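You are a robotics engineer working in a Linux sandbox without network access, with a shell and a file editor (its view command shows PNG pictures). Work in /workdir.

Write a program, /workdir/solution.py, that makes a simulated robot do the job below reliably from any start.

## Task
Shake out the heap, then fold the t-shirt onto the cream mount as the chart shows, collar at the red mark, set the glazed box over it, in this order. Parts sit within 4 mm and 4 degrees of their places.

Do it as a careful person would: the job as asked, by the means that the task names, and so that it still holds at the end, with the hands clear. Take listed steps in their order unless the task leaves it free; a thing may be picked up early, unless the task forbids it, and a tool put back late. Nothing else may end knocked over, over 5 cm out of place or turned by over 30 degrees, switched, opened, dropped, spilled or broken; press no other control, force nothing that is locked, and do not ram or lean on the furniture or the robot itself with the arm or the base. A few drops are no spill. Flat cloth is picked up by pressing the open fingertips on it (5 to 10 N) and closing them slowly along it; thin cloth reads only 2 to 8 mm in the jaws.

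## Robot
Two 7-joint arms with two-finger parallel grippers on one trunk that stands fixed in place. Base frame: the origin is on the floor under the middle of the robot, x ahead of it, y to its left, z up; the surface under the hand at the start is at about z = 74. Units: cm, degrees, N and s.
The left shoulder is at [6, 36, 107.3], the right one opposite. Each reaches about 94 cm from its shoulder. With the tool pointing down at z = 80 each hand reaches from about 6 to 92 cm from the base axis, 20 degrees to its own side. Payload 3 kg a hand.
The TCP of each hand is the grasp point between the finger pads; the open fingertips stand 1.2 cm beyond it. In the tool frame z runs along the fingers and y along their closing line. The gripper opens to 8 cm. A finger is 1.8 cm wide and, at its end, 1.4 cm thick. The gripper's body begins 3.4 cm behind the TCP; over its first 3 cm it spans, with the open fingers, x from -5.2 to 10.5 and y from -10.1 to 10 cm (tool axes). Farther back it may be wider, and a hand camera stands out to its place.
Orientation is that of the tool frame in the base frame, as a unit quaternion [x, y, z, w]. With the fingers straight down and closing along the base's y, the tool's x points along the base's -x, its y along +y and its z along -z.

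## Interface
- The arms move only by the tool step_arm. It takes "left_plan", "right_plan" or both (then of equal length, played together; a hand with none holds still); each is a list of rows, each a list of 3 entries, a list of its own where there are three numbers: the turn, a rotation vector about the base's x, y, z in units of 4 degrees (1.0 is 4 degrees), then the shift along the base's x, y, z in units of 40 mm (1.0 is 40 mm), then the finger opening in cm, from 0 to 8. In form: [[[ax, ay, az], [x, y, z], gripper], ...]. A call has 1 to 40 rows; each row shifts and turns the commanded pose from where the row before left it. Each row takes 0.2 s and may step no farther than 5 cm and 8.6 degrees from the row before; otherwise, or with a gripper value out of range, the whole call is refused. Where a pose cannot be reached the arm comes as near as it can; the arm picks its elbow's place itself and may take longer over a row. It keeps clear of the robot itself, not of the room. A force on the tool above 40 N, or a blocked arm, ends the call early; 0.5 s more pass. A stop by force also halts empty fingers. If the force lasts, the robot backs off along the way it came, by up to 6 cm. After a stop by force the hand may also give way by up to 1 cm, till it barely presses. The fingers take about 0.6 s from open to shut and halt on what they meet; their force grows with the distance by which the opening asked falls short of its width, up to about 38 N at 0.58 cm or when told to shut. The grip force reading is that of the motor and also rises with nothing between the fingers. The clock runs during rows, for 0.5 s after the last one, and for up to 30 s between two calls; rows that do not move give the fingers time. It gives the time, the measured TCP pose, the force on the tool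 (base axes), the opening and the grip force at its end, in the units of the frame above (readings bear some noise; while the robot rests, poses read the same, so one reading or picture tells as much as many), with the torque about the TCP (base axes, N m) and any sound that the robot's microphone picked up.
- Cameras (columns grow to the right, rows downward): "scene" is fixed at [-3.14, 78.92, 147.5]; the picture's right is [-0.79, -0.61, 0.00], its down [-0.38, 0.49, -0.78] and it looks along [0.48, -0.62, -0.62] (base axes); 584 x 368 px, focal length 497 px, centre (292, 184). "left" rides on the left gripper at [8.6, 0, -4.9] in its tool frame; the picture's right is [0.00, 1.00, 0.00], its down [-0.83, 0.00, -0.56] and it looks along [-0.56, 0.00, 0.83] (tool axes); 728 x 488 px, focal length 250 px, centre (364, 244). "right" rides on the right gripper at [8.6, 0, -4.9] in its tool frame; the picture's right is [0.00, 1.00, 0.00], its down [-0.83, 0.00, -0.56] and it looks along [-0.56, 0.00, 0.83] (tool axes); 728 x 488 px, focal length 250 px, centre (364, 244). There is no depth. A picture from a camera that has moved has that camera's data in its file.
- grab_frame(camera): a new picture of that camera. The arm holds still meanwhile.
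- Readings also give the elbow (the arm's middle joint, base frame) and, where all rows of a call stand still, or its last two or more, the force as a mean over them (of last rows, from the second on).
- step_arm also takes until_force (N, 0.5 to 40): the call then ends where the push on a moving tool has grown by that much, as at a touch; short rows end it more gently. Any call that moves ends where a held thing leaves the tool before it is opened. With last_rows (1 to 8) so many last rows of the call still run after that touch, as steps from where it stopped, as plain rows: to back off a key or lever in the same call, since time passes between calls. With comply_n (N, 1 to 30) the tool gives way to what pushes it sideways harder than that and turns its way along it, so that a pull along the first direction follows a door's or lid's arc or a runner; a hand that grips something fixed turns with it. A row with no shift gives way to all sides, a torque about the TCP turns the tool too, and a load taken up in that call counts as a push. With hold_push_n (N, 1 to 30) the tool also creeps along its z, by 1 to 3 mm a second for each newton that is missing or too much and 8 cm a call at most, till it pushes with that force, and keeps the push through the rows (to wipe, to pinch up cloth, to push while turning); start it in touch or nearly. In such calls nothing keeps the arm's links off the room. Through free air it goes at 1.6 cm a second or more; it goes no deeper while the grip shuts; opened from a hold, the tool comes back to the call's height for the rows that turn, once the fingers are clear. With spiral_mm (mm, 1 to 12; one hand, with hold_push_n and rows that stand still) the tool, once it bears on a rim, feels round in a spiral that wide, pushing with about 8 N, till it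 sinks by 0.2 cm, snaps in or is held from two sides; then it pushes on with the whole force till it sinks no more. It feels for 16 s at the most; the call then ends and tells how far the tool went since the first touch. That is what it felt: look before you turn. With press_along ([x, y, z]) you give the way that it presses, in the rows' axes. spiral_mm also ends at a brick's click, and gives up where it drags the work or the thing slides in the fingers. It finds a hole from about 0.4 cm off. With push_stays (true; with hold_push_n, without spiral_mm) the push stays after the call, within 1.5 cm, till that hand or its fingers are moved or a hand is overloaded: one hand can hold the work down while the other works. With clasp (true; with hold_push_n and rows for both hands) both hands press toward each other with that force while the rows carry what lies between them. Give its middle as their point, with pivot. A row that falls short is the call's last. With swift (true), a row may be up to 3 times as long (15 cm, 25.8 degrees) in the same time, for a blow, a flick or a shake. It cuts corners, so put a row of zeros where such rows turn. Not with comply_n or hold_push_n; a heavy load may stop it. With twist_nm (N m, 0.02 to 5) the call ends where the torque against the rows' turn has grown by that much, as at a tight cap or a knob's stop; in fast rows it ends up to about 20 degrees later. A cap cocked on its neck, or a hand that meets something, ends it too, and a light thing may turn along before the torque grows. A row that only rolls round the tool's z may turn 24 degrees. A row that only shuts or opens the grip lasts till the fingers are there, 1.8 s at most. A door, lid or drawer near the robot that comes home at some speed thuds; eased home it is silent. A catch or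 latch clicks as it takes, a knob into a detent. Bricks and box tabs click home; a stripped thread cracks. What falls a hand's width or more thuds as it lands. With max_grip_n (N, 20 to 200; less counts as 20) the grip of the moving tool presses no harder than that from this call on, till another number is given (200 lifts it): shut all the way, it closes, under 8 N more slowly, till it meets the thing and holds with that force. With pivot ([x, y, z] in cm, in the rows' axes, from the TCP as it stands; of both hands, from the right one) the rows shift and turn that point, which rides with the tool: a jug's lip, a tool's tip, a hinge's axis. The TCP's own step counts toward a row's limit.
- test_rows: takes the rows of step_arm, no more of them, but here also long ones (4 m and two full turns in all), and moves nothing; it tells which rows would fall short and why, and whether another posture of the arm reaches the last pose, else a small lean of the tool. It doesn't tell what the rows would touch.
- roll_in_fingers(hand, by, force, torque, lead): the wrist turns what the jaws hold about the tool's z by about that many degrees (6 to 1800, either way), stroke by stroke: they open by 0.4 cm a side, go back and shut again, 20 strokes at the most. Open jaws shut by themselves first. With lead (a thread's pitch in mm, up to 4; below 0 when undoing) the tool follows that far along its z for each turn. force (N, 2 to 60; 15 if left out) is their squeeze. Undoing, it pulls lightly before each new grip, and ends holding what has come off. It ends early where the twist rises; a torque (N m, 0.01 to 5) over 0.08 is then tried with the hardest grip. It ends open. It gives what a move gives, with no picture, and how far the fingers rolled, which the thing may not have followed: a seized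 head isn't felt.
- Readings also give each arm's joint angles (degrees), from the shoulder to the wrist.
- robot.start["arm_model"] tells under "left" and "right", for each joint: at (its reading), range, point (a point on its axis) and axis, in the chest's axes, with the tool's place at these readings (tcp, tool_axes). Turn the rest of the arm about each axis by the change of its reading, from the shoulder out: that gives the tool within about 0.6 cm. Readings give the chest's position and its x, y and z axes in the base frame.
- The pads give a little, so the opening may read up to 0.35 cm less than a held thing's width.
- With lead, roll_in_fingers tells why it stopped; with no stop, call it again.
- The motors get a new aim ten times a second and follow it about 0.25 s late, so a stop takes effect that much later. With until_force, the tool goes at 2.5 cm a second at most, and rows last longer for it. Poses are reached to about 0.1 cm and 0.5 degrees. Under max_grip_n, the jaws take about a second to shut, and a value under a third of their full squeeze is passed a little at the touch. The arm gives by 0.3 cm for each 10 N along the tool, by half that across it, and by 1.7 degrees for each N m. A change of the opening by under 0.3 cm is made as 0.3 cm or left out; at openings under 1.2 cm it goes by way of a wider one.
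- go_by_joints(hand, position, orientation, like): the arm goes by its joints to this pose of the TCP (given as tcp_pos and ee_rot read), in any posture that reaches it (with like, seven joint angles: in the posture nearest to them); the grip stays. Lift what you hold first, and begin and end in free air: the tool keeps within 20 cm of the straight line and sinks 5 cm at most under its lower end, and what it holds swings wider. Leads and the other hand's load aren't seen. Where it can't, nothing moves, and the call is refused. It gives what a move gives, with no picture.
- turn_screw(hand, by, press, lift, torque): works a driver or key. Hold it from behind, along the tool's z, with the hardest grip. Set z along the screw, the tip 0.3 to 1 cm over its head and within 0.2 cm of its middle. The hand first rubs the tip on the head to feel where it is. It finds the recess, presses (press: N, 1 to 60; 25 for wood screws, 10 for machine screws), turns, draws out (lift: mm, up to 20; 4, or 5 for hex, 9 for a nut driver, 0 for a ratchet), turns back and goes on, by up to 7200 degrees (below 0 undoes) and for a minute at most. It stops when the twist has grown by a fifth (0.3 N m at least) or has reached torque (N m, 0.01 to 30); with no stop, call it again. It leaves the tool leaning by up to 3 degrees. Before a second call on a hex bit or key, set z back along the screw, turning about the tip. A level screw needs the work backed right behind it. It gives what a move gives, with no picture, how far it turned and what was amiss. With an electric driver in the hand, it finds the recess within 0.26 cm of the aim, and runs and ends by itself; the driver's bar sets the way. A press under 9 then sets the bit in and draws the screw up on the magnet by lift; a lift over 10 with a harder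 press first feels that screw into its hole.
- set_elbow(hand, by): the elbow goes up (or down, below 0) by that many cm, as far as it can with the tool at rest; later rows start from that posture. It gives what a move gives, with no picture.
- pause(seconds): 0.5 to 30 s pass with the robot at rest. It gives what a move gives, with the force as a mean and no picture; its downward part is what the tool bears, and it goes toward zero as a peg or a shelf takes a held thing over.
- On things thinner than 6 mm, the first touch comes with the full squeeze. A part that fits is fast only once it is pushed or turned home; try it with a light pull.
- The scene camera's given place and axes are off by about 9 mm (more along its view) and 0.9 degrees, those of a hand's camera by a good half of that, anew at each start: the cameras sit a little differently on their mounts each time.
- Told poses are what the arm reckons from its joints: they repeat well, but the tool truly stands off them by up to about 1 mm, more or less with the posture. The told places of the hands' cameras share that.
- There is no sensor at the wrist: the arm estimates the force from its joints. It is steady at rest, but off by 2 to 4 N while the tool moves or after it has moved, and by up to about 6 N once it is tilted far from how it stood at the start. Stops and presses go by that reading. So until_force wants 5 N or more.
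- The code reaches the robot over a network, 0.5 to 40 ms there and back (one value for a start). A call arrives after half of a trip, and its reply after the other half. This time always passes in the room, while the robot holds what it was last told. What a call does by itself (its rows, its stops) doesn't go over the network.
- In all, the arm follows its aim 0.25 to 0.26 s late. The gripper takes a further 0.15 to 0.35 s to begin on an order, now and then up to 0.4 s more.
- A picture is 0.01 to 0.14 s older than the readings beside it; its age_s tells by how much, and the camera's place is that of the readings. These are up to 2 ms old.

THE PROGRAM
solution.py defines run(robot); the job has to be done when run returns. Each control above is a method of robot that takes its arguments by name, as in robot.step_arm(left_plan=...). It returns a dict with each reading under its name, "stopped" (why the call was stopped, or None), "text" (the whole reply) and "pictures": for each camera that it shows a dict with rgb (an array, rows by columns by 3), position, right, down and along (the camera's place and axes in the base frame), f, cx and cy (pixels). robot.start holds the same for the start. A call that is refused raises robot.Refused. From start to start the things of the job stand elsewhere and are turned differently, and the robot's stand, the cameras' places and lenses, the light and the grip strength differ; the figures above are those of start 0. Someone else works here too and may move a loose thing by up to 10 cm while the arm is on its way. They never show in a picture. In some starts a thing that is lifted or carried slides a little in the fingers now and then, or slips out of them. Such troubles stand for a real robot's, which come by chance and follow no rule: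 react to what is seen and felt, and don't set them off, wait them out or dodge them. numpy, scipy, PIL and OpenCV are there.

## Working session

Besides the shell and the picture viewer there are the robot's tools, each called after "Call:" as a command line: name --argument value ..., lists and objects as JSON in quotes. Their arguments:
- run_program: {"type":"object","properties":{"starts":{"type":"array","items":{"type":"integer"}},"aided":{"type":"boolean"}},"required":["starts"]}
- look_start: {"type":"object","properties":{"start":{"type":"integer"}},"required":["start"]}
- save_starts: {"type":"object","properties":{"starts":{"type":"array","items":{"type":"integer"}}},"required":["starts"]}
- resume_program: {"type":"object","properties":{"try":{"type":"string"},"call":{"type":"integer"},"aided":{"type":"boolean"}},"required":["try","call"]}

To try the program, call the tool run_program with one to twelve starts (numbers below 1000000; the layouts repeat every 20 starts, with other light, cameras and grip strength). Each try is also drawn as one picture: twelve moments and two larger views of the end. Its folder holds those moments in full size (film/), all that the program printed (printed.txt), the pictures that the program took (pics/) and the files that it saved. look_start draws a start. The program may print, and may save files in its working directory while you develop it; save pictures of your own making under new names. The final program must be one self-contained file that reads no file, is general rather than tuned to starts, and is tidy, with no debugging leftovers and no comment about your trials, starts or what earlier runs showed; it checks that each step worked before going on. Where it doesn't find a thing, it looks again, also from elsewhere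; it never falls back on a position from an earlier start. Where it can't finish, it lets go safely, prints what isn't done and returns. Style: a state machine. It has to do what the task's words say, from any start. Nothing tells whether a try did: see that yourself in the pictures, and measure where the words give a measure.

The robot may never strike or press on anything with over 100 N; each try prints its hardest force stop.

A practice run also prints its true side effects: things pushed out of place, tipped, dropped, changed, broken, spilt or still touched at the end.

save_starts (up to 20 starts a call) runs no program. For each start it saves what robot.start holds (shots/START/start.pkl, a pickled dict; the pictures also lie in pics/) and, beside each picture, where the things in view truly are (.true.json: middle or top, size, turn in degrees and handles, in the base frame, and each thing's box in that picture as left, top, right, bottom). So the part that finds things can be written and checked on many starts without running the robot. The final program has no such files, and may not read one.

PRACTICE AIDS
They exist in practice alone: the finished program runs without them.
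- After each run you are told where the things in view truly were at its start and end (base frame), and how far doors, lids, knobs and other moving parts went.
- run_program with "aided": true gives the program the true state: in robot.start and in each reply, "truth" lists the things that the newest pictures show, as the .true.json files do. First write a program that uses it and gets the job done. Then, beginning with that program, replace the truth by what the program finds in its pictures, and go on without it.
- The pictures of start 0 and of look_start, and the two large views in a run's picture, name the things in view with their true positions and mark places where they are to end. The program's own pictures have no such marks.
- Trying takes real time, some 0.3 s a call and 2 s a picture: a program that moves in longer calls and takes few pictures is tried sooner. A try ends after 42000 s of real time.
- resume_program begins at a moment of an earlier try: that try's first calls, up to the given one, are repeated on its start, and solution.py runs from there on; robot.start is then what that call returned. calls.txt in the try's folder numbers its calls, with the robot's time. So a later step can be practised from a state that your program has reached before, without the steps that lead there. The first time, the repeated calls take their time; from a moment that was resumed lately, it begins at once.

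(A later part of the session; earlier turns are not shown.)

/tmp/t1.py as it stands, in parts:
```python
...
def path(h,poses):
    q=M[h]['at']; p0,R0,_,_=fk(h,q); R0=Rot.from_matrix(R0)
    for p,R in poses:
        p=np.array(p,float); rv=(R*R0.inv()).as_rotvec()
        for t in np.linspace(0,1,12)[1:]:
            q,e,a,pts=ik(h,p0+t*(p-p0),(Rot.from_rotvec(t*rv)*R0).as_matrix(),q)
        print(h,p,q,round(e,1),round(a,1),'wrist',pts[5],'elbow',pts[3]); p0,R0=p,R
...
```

View /workdir/pics/a.png

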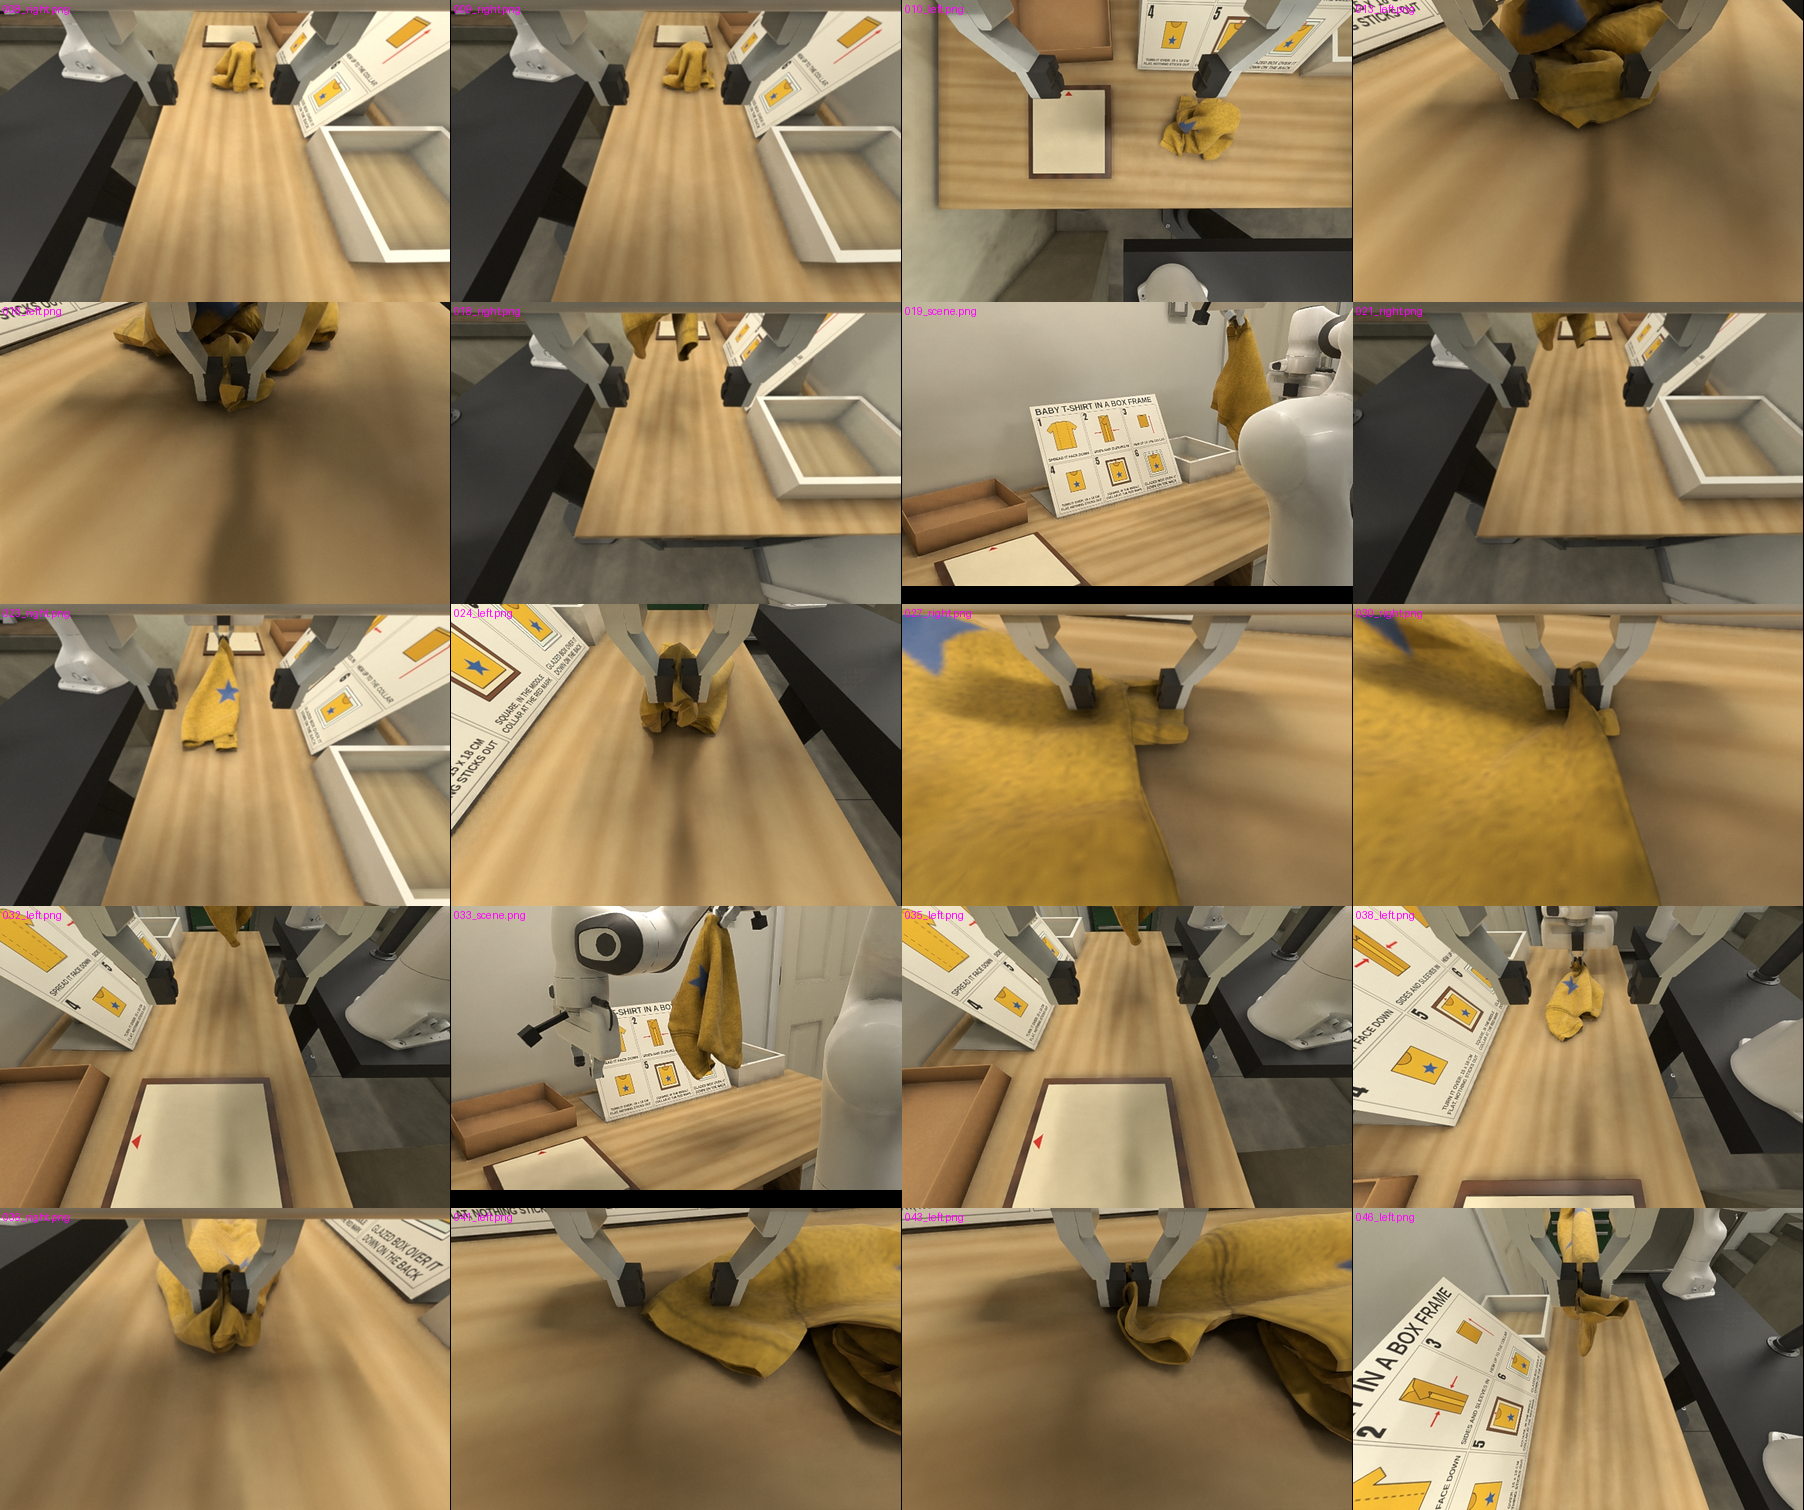

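View /workdir/pics/b.png

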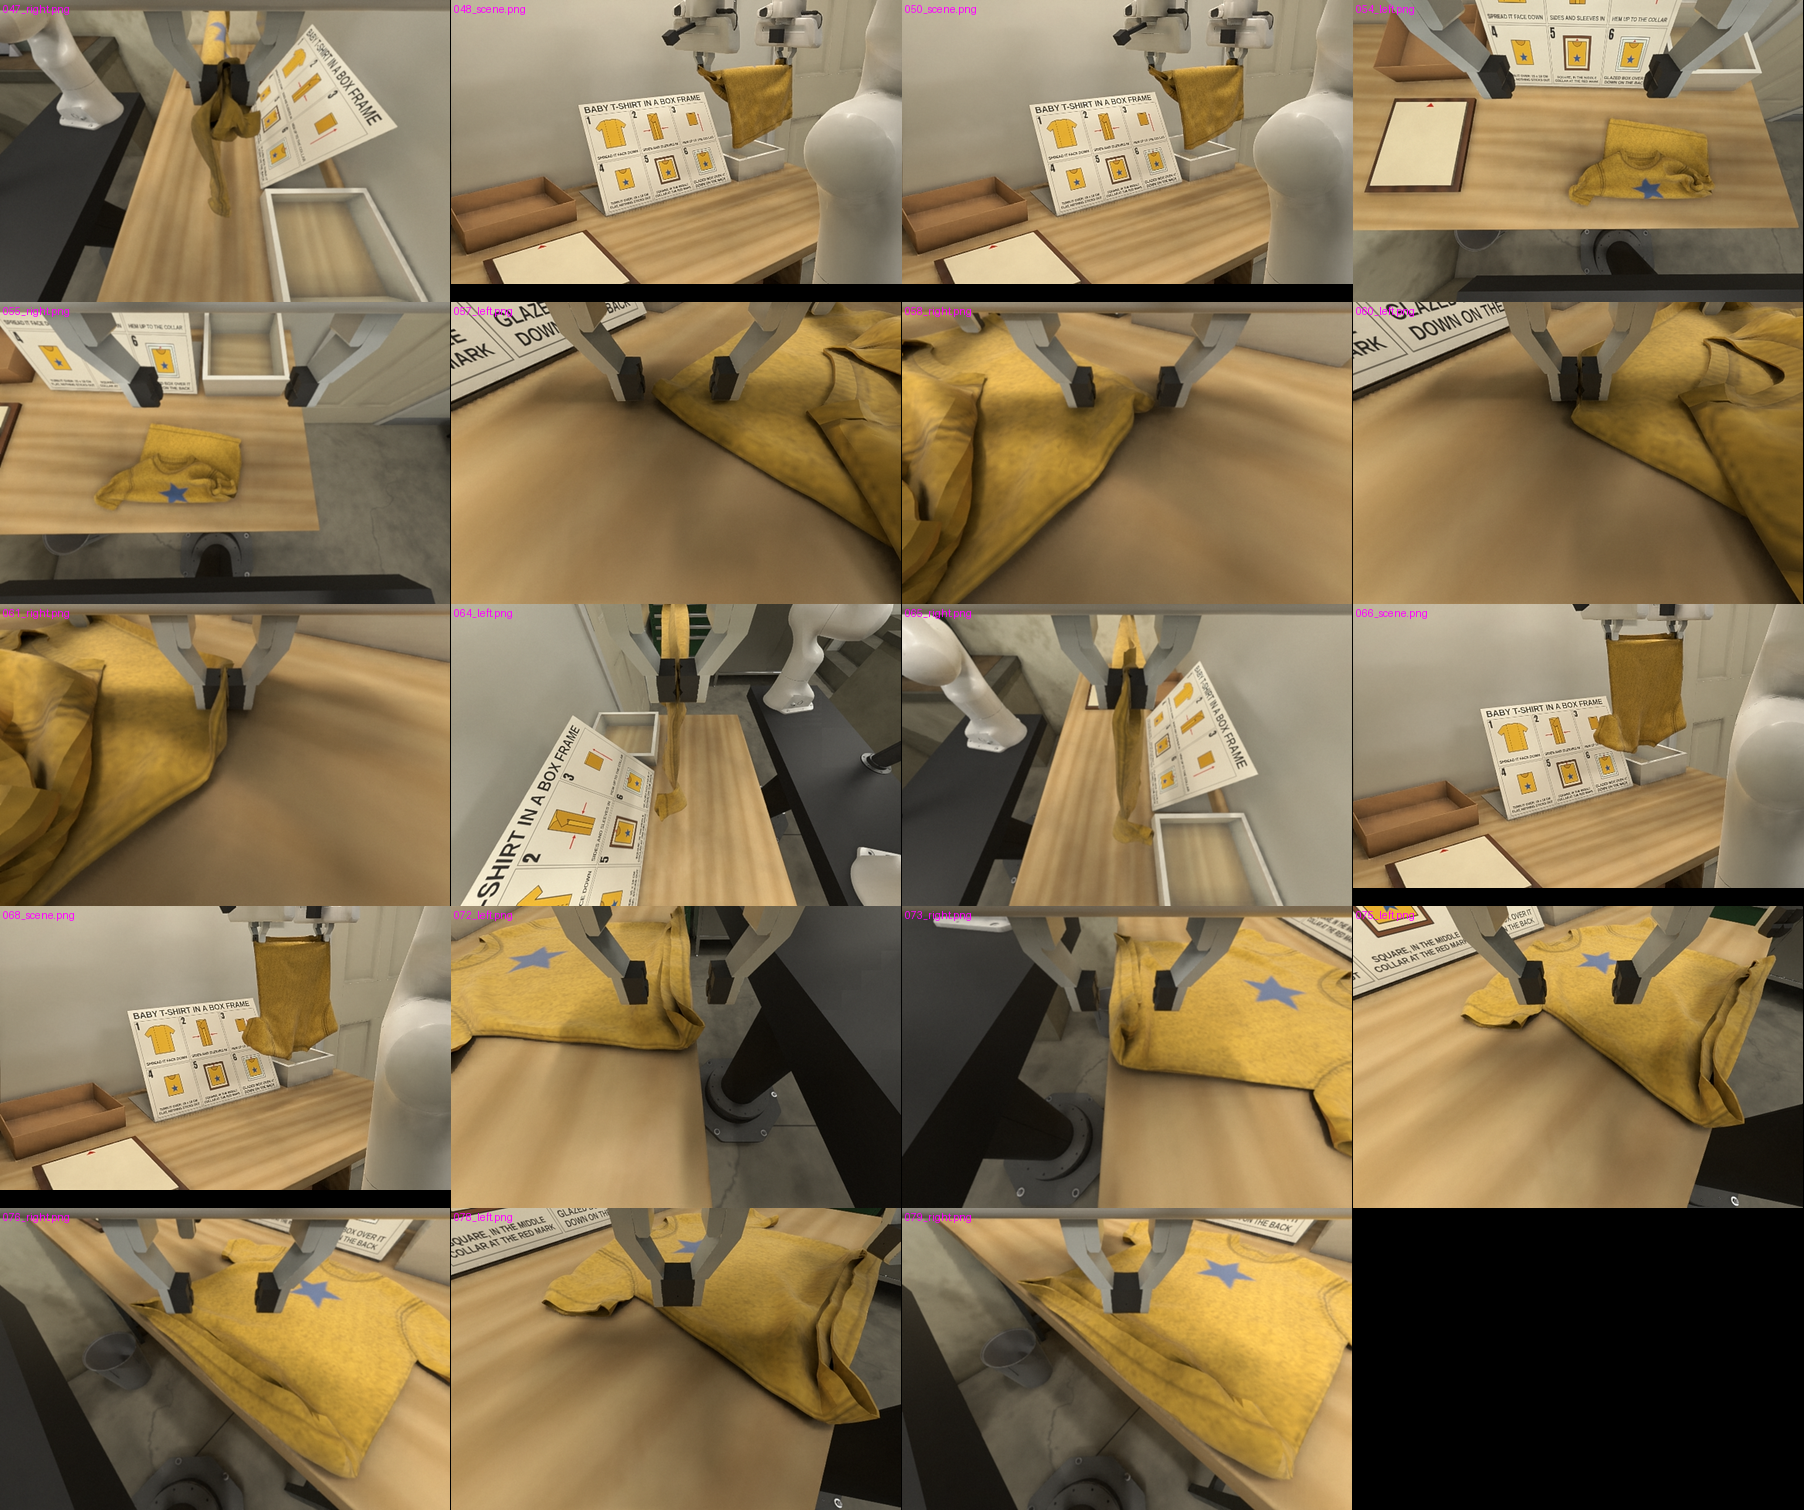

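```bash
cd /workdir; python3 dev/m.py 006_start6 4 0.62 -20:; cp pics/t.png pics/a.png; python3 dev/m.py 006_start13 4 0.62 -20:; cp pics/t.png pics/b.png; tail -22 runs/006_start6/printed.txt | cut -c1-240;  tail -22 runs/006_start13/printed.txt | cut -c1-240
```

```text
/workdir/runs/006_start6 20
/workdir/runs/006_start13 20
   [2031] corners [[47.2, 21.9, 92.8], [48.4, -2.4, 91.2], [48.7, -11.6, 112.1], [49.4, 25.4, 110.6]] neck [47.9, 7.3, 103.2] open 0.17 top 114.2
   drop 20.799999999999997
t=57.7 laid | l [33.21, 22.48, 76.82] F [1.3, -1.7, 0.1] gap 0.54 grip 24 | r [33.14, -9.5, 76.91] F [-0.6, -0.5, -0.5] gap 0.45 grip 24
t=60.7 let go
   [2405] corners [[49.5, 22.4, 74.2], [50.9, -2.8, 75.0], [32.4, -11.6, 75.0], [33.6, 25.4, 74.1]] neck [39.3, 7.5, 74.6] open 0.65 top 77.1
t=63.5 above | l [47.93, 20.46, 75.9] F [1.2, -1.1, 1.1] gap 4.98 grip 0 | r [48.95, -1.26, 76.08] F [-0.6, -1.9, 0.2] gap 4.95 grip 0
t=72.4 pinched BB | l [48.03, 20.38, 75.47] F [0.4, -2.0, 7.2] gap 0.75 grip 3 | r [49.07, -1.12, 75.51] F [0.2, 2.1, 7.0] gap 0.39 grip 8
   [2914] corners [[49.7, 21.5, 75.1], [50.1, -1.9, 75.1], [33.0, -11.7, 74.6], [33.7, 25.9, 74.1]] neck [40.2, 7.2, 74.7] open 0.58 top 77.0
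t=75.0 spread 21.5 | l [50.84, 17.4, 119.73] F [-0.7, -1.5, -0.3] gap 0.42 grip 25 | r [50.87, -4.42, 119.65] F [-0.2, -0.9, -0.7] gap 0.36 grip 7
   [3059] corners [[50.9, 19.5, 119.6], [50.7, -3.3, 119.3], [57.0, -5.9, 93.3], [52.0, 20.7, 94.3]] neck [49.5, 6.7, 88.2] open 0.15 top 120.4
t=76.7 shaken | l [50.9, 17.34, 119.76] F [0.8, -2.6, 0.7] gap 0.42 grip 24 | r [50.87, -4.41, 119.61] F [1.1, 1.3, -0.5] gap 0.36 grip 7
   [3114] corners [[51.0, 19.5, 119.6], [50.7, -3.3, 119.3], [56.6, -6.0, 93.0], [54.1, 20.0, 94.1]] neck [49.6, 6.7, 88.0] open 0.14 top 120.4
   drop 32.0
t=82.2 laid | l [23.91, 17.42, 76.71] F [-0.3, -1.2, 1.0] gap 0.39 grip 24 | r [23.84, -4.46, 76.62] F [1.7, 1.0, 0.7] gap 0.36 grip 8
   OFF right 0.53 0.6 [ 38.   -7.5 106. ] [18.0, -10.7, 18.0, 130.3, 14.5, 77.4, 29.6] 
t=85.7 let go
   [3237] corners [[24.2, 19.5, 75.2], [22.1, -0.3, 75.6], [48.8, -6.6, 75.4], [43.7, 26.1, 74.2]] neck [52.8, 7.6, 74.2] open 0.85 top 76.3
   OFF left 13.24 5.4 [41.  23.8 76.1] [52.0, -10.9, -33.9, 159.1, -6.7, 35.0, 21.6] 
   OFF right 16.99 6.6 [26.6 17.8 76.1] [30.6, 12.1, 30.4, 131.3, -0.5, 41.1, 63.8] 
t=90.2 above | l [40.1, 23.1, 89.29] F [0.2, -0.5, 0.9] gap 3.99 grip 0 | r [30.03, 9.93, 90.74] F [-1.3, -0.5, -1.1] gap 3.96 grip 0
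t=92.8 pinched AA | l [40.01, 23.1, 88.16] F [1.1, -0.8, 0.8] gap 0.00 grip 18 | r [29.95, 9.86, 89.07] F [0.1, 0.4, 0.8] gap 0.00 grip 17
   [3258] corners [[24.2, 19.5, 75.2], [22.1, -0.3, 75.6], [48.8, -6.6, 75.4], [43.7, 26.1, 74.2]] neck [52.8, 7.6, 74.2] open 0.85 top 76.3
   drop 26.92
t=76.7 laid | l [38.37, 23.16, 76.87] F [0.4, -16.9, 0.3] gap 0.47 grip 18 | r [38.39, -10.04, 77.15] F [0.8, 14.9, 1.4] gap 0.30 grip 21
   OFF left 0.53 0.7 [ 48.   20.5 106. ] [-55.9, -14.4, 69.1, 123.2, 17.1, 83.3, 5.3] 
t=80.1 let go
   [3319] corners [[63.4, 18.5, 74.2], [51.9, -3.3, 74.9], [32.5, 5.8, 75.0], [39.9, 23.5, 75.8]] neck [42.2, 20.1, 79.2] open 0.62 top 81.3
   OFF right 0.62 0.7 [51.5 -1.9 76.1] [19.9, 36.2, 14.8, 120.2, -19.2, 26.5, 32.5] 
t=83.1 above | l [62.06, 18.11, 76.08] F [-0.9, -0.5, -0.7] gap 4.01 grip 0 | r [51.72, -2.42, 76.18] F [0.6, -1.0, 1.5] gap 4.01 grip 0
t=87.1 pinched AA | l [62.09, 17.99, 75.46] F [-3.2, -1.2, 6.8] gap 0.27 grip 19 | r [51.73, -2.3, 75.46] F [0.7, 1.3, 6.8] gap 0.30 grip 19
   [3430] corners [[62.2, 17.9, 74.2], [51.9, -2.3, 74.9], [33.1, 4.9, 74.9], [41.3, 24.9, 76.1]] neck [44.1, 20.3, 76.7] open 0.64 top 79.7
t=90.2 spread 22.8 | l [60.98, 17.96, 119.64] F [-0.8, -1.2, -1.7] gap 0.27 grip 19 | r [60.94, -4.94, 119.54] F [-0.8, 1.6, 0.3] gap 0.29 grip 18
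   [3504] corners [[61.0, 17.9, 118.4], [61.0, -4.6, 119.0], [56.5, -8.1, 92.7], [55.9, 20.1, 93.5]] neck [60.6, 8.1, 87.5] open 0.14 top 119.9
t=92.1 shaken | l [60.95, 17.99, 119.74] F [0.2, -2.1, -0.6] gap 0.27 grip 18 | r [60.93, -4.97, 119.57] F [0.9, 1.3, 2.2] gap 0.29 grip 18
   [3534] corners [[61.0, 17.9, 118.4], [61.0, -4.7, 119.1], [56.3, -7.9, 92.3], [58.0, 21.3, 92.4]] neck [60.4, 7.5, 87.0] open 0.13 top 119.9
   drop 33.0
t=95.4 laid | l [32.86, 18.0, 76.64] F [-0.3, -1.7, -1.9] gap 0.27 grip 19 | r [32.95, -5.01, 76.54] F [1.4, 1.1, 0.3] gap 0.29 grip 18
t=99.7 let go
   [3639] corners [[31.4, 17.8, 74.0], [31.3, -4.5, 71.6], [52.7, -8.2, 74.1], [54.1, 19.9, 74.2]] neck [63.2, 7.0, 74.5] open 0.86 top 77.2
   OFF right 16.64 7.6 [33.9 16.3 76.1] [18.6, 19.4, 34.3, 124.0, -6.9, 44.3, 58.1] 
   OFF left 13.28 7.0 [51.6 17.4 76.1] [124.7, -30.4, -105.8, 135.4, -36.2, 47.4, 43.1] 
t=103.5 above | l [50.8, 18.67, 89.29] F [-0.1, 19.6, 5.5] gap 3.97 grip 0 | r [38.36, 8.29, 89.97] F [-1.0, -19.7, -3.5] gap 3.97 grip 0
t=106.3 pinched AA | l [50.67, 18.6, 87.95] F [0.2, 15.1, -0.3] gap 0.00 grip 15 | r [38.2, 8.42, 88.36] F [-1.8, -15.7, 1.1] gap 0.00 grip 15
   [3654] corners [[31.4, 17.8, 74.0], [31.3, -4.5, 71.6], [52.7, -8.2, 74.1], [54.1, 19.9, 74.2]] neck [63.2, 7.0, 74.5] open 0.86 top 77.2
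```

View /workdir/pics/a.png

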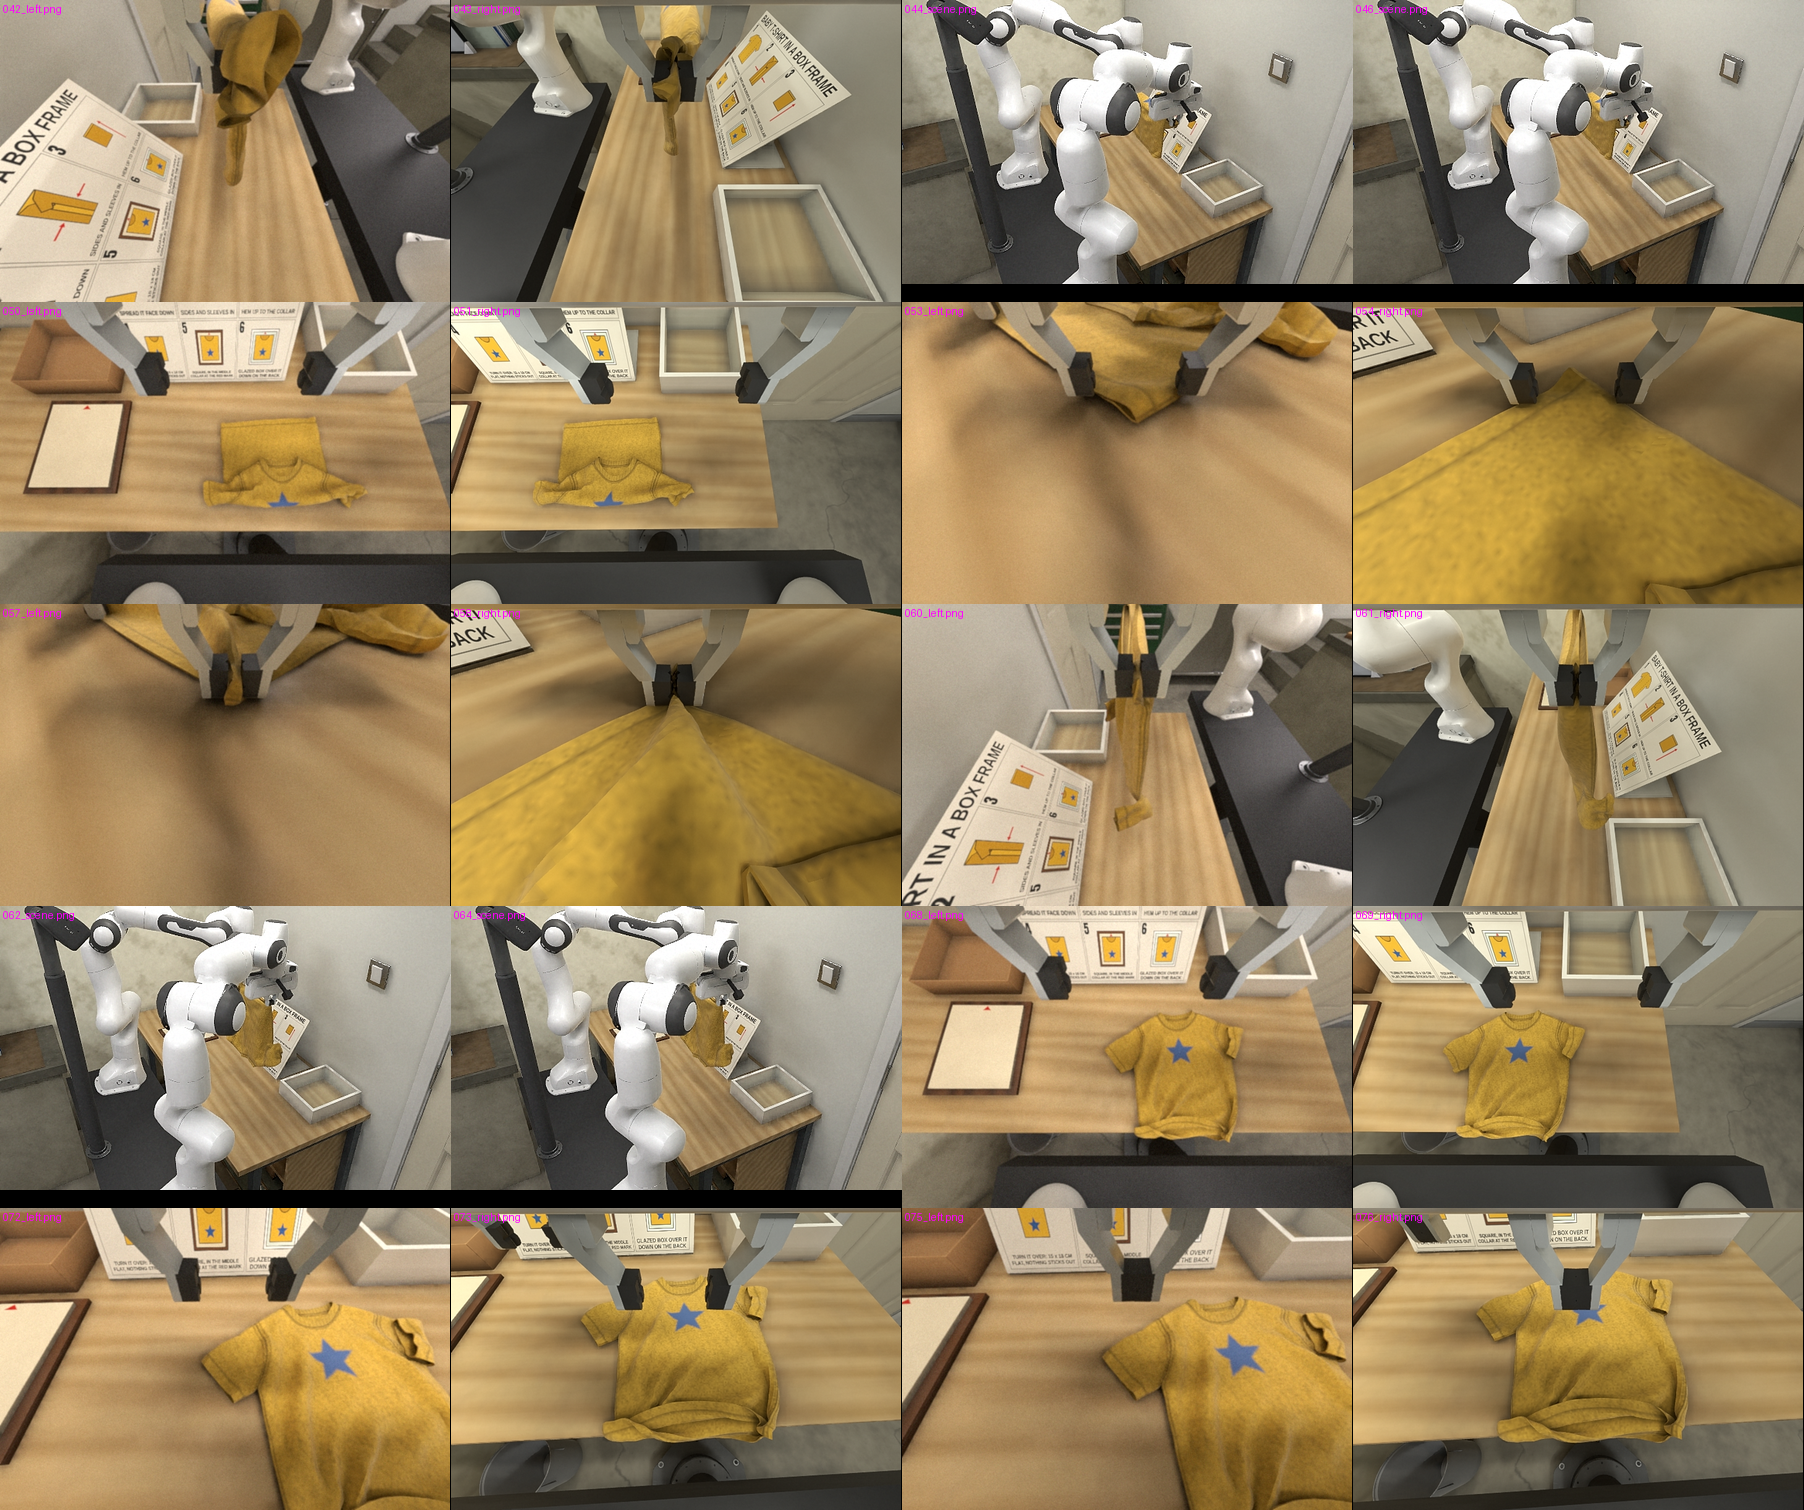

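View /workdir/pics/b.png

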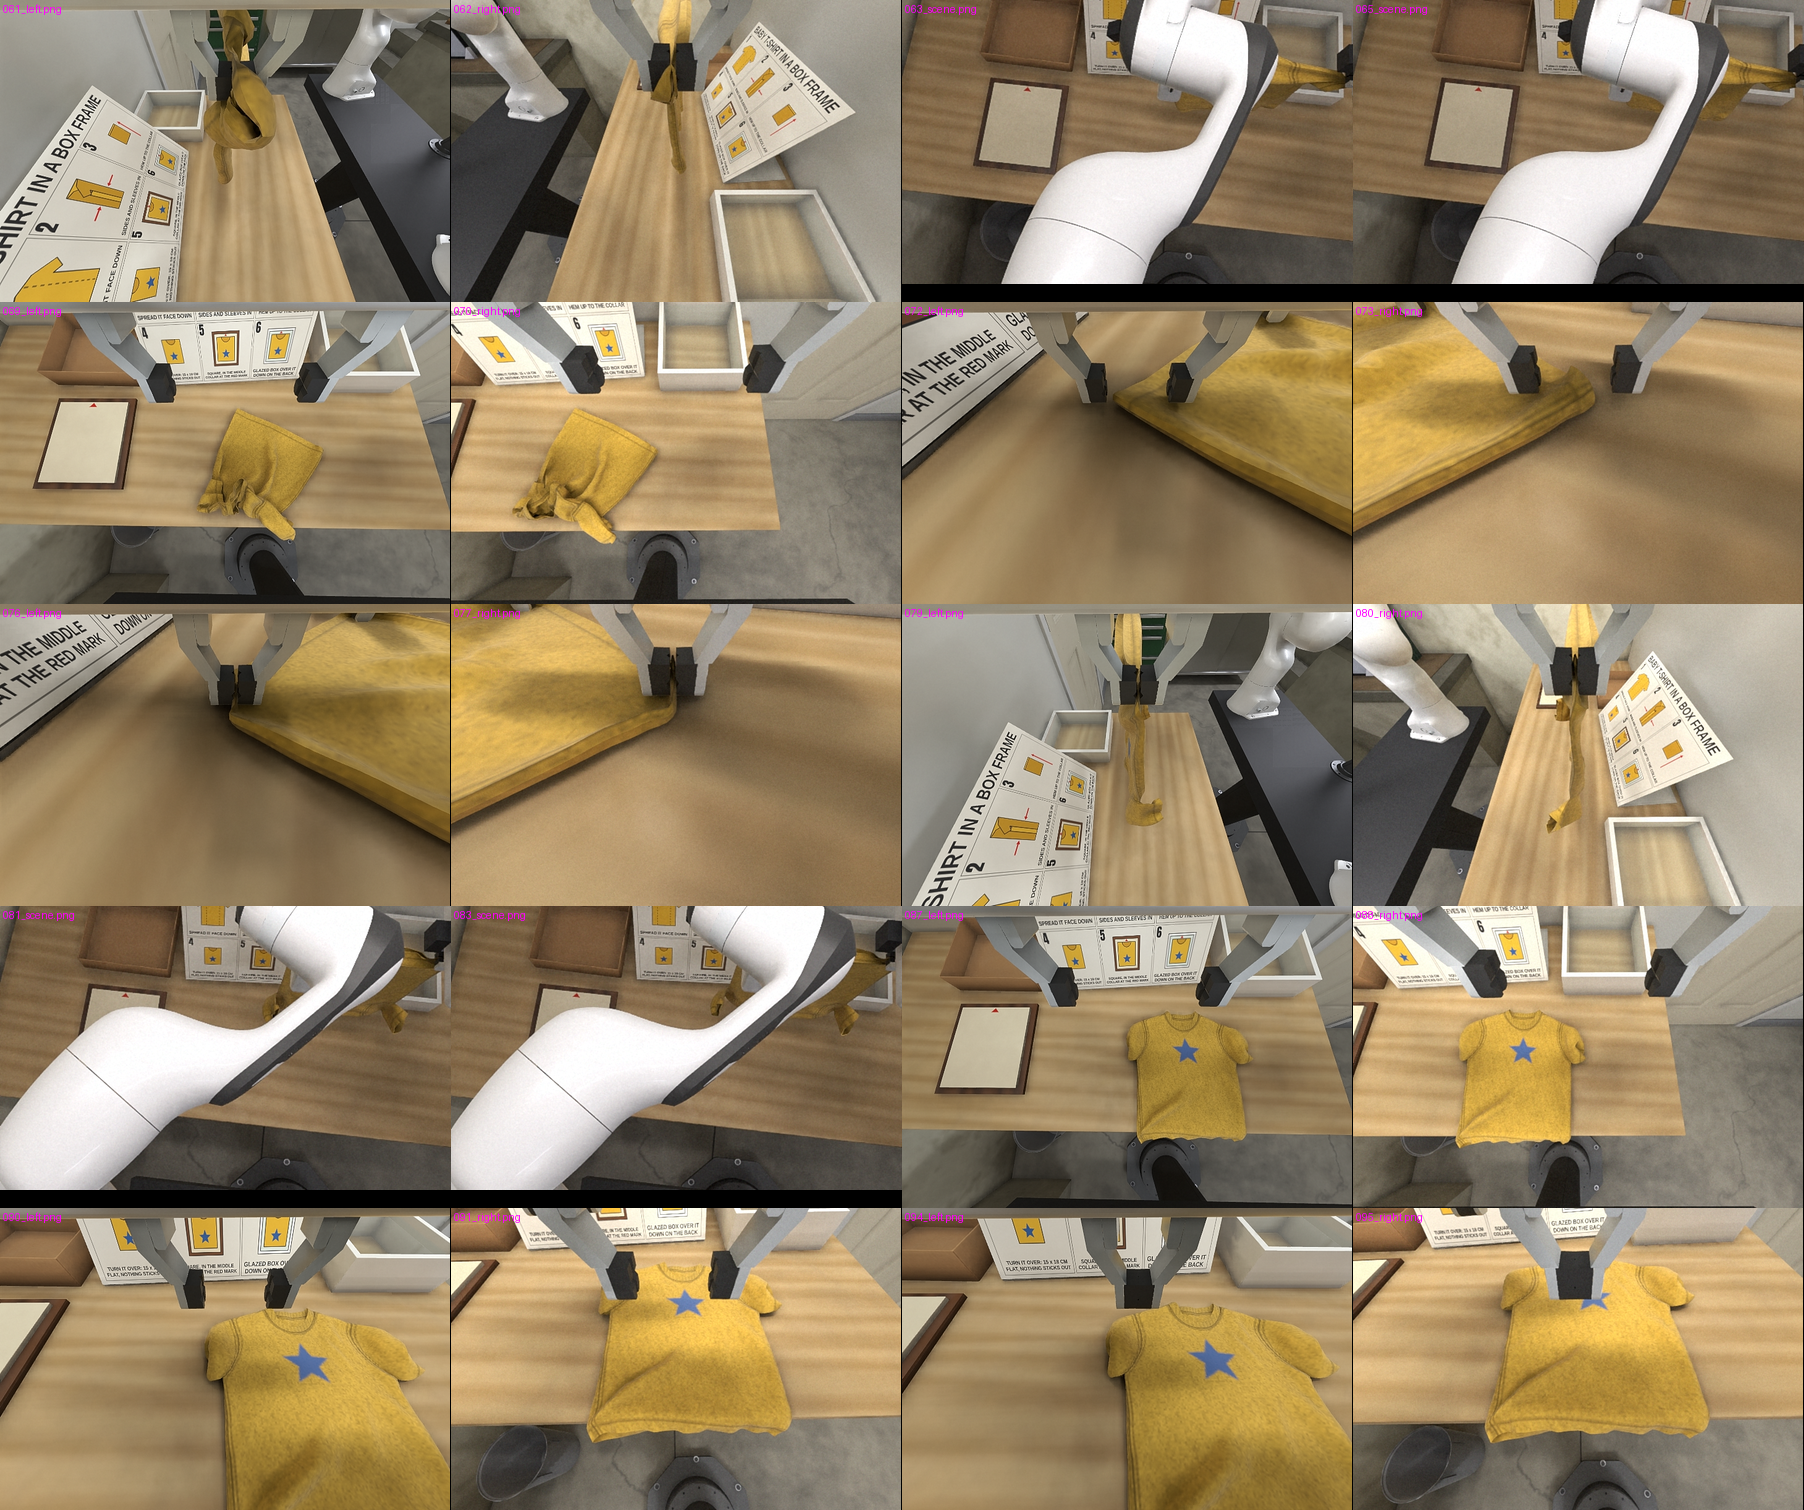

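```bash
cd /workdir; for s in 0 1 2 4 6 8 11 13; do echo "== $s"; grep -E "^corner|spread|let go|length" runs/006_start$s/printed.txt | cut -c1-60 | tr '\n' ';'; echo; ls runs/006_start$s/pics/*.png | xargs -n1 basename | sed 's/.png//' | tr '\n' ' '; echo; done
```

```text
== 0
   length 21.700000000000003;corner 0;   length 35.0;corner 2;t=48.3 spread 32.2 | l [48.84, 22.63, 111.76] F [1.7, -2.0, ;t=56.3 let go;
000_left 000_right 000_scene 002_right 003_left 008_right 009_right 010_left 014_right 015_scene 017_right 019_right 020_left 023_right 025_right 028_left 029_scene 031_left 034_left 035_right 037_left 039_left 042_left 043_right 044_scene 046_scene 050_right 052_right 055_right 
== 1
   length 48.900000000000006;corner 3;   length 35.400000000000006;corner 2;t=51.5 spread 29.4 | l [48.84, 21.26, 111.81] F [-1.0, -0.8,;t=59.7 let go;
000_left 000_right 000_scene 002_right 003_left 008_right 009_right 010_left 014_right 015_scene 017_right 019_right 020_left 023_right 025_right 028_left 029_scene 031_left 034_left 035_right 037_left 040_left 042_left 043_right 044_scene 046_scene 050_left 051_right 053_left 054_right 057_left 058_right 
== 2
   length 37.5;corner 1;   length 33.5;corner 3;t=61.3 spread 34.9 | l [53.9, 27.44, 111.71] F [0.4, -0.3, -;t=68.7 let go;t=77.0 spread 34.2 | l [55.05, 26.93, 114.09] F [-1.9, -6.0,;t=85.0 let go;t=100.2 spread 21.7 | l [55.92, 20.67, 119.73] F [0.3, -1.6,;t=106.8 let go;
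000_left 000_right 000_scene 002_right 003_left 008_right 009_right 010_left 013_left 016_left 018_right 019_scene 021_right 023_right 024_left 027_right 030_right 032_left 033_scene 035_left 038_left 039_right 041_left 044_left 046_left 047_right 048_scene 050_scene 054_right 056_right 059_right 061_left 062_right 063_scene 065_scene 069_left 070_right 072_left 073_right 076_left 077_right 079_left 080_right 081_scene 083_scene 086_left 087_right 090_left 091_right 093_left 094_right 
== 4
   length 20.299999999999997;corner 3;   length 33.099999999999994;corner 1;t=54.0 spread 32.7 | l [48.95, 22.79, 111.92] F [-0.3, -1.6,;t=63.0 let go;t=70.8 spread 33.0 | l [49.89, 23.03, 113.79] F [2.4, -0.6, ;t=80.5 let go;t=91.4 spread 21.0 | l [50.9, 16.81, 119.78] F [1.4, -6.8, 2;t=101.5 let go;t=116.3 let go;
000_left 000_right 000_scene 002_right 003_left 008_right 009_right 010_left 013_left 015_left 018_right 019_scene 021_right 024_right 025_left 027_right 030_right 032_left 033_scene 035_left 038_left 039_right 041_left 044_left 046_left 047_right 048_scene 050_scene 054_left 056_left 059_left 061_left 062_right 063_scene 065_scene 069_left 070_right 072_left 073_right 076_left 077_right 079_left 080_right 081_scene 083_scene 087_left 088_right 090_left 091_right 094_left 095_right 097_left 098_right 099_scene 101_left 102_right 104_right 105_left 108_right 109_left 
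== 6
   length 48.900000000000006;corner 2;   length 34.5;corner 3;t=52.3 spread 31.8 | l [48.93, 22.51, 111.85] F [1.2, -0.8, ;t=60.7 let go;t=75.0 spread 21.5 | l [50.84, 17.4, 119.73] F [-0.7, -1.5, ;t=85.7 let go;
000_left 000_right 000_scene 002_right 003_left 008_right 009_right 010_left 014_right 015_scene 017_right 020_right 021_left 023_right 026_right 028_left 029_scene 031_left 034_left 035_right 037_left 040_left 042_left 043_right 044_scene 046_scene 050_left 051_right 053_left 054_right 057_left 058_right 060_left 061_right 062_scene 064_scene 068_left 069_right 072_left 073_right 075_left 076_right 
== 8
   length 21.200000000000003;corner 0;   length 23.5;corner 2;t=59.8 spread 25.6 | l [58.87, 22.75, 111.7] F [-0.4, 0.2, 0;t=72.2 let go;
000_left 000_right 000_scene 002_right 003_left 009_right 010_right 011_left 015_right 016_scene 018_right 020_right 021_left 024_right 027_right 029_left 030_scene 032_left 035_left 036_right 038_left 041_left 043_left 044_right 045_scene 047_scene 051_right 053_right 056_right 
== 11
   length 25.799999999999997;corner 1;   length 35.7;corner 3;t=62.6 spread 30.7 | l [48.96, 25.33, 111.85] F [-0.8, -1.6,;t=70.2 let go;t=77.2 spread 33.0 | l [30.48, 25.36, 79.21] F [1.0, -0.7, 0;
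000_left 000_right 000_scene 002_right 003_left 009_right 010_right 011_left 014_left 017_left 019_right 020_scene 022_right 024_right 025_left 028_right 030_right 033_left 034_scene 036_left 039_left 040_right 042_left 045_left 047_left 048_right 049_scene 051_scene 055_right 057_right 060_right 062_left 063_right 064_scene 066_scene 
== 13
   length 37.3;corner 1;   length 37.599999999999994;corner 3;t=55.7 spread 32.1 | l [58.86, 22.57, 111.77] F [-1.2, -2.1,;t=63.8 let go;t=72.0 spread 33.0 | l [59.99, 22.5, 114.22] F [-2.8, -13.5,;t=80.1 let go;t=90.2 spread 22.8 | l [60.98, 17.96, 119.64] F [-0.8, -1.2,;t=99.7 let go;
000_left 000_right 000_scene 002_right 003_left 008_right 009_right 010_left 013_left 015_left 018_right 019_scene 021_right 023_right 024_left 027_right 029_right 032_left 033_scene 035_left 038_left 039_right 041_left 044_left 046_left 047_right 048_scene 050_scene 054_right 056_right 059_right 061_left 062_right 063_scene 065_scene 069_left 070_right 072_left 073_right 076_left 077_right 079_left 080_right 081_scene 083_scene 087_left 088_right 090_left 091_right 094_left 095_right 
```

```bash
cd /workdir; cat > dev/pick.py <<'EOF'
#!/usr/bin/env python3
"""pick.py cols scale run:pic ... -> pics/t.png"""
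import sys, glob, os
from PIL import Image, ImageDraw
cols, sc = int(sys.argv[1]), float(sys.argv[2])
fs = []
for a in sys.argv[3:]:
    r, ps = a.split(':')
    for p in ps.split(','):
        fs += sorted(glob.glob(f'/workdir/runs/{r}/pics/{p}*.png') + glob.glob(f'/workdir/runs/{r}/{p}*.jpg'))[:1]
w, h = int(728 * sc), int(488 * sc)
W = Image.new('RGB', (w * cols, h * ((len(fs) + cols - 1) // cols)))
for i, f in enumerate(fs):
    im = Image.open(f).convert('RGB')
    if f.endswith(('left.png', 'right.png')): im = im.rotate(180)
    k = min(w / im.width, h / im.height)
    im = im.resize((int(im.width * k), int(im.height * k)), Image.LANCZOS)
    ImageDraw.Draw(im).text((3, 3), f.split('/')[3] + ' ' + os.path.basename(f), fill=(255, 0, 255))
    W.paste(im, ((i % cols) * w, (i // cols) * h))
W.save('/workdir/pics/t.png')
EOF
python3 dev/pick.py 4 0.62 006_start0:019,034,050,052 006_start2:023,038,054,069,087 006_start4:024,038,054,069,087,101,108 006_start8:020,035,051 006_start11:024,039,055 006_start13:023,038,054 006_start1:019,034,050
```

```text
(no output)
```

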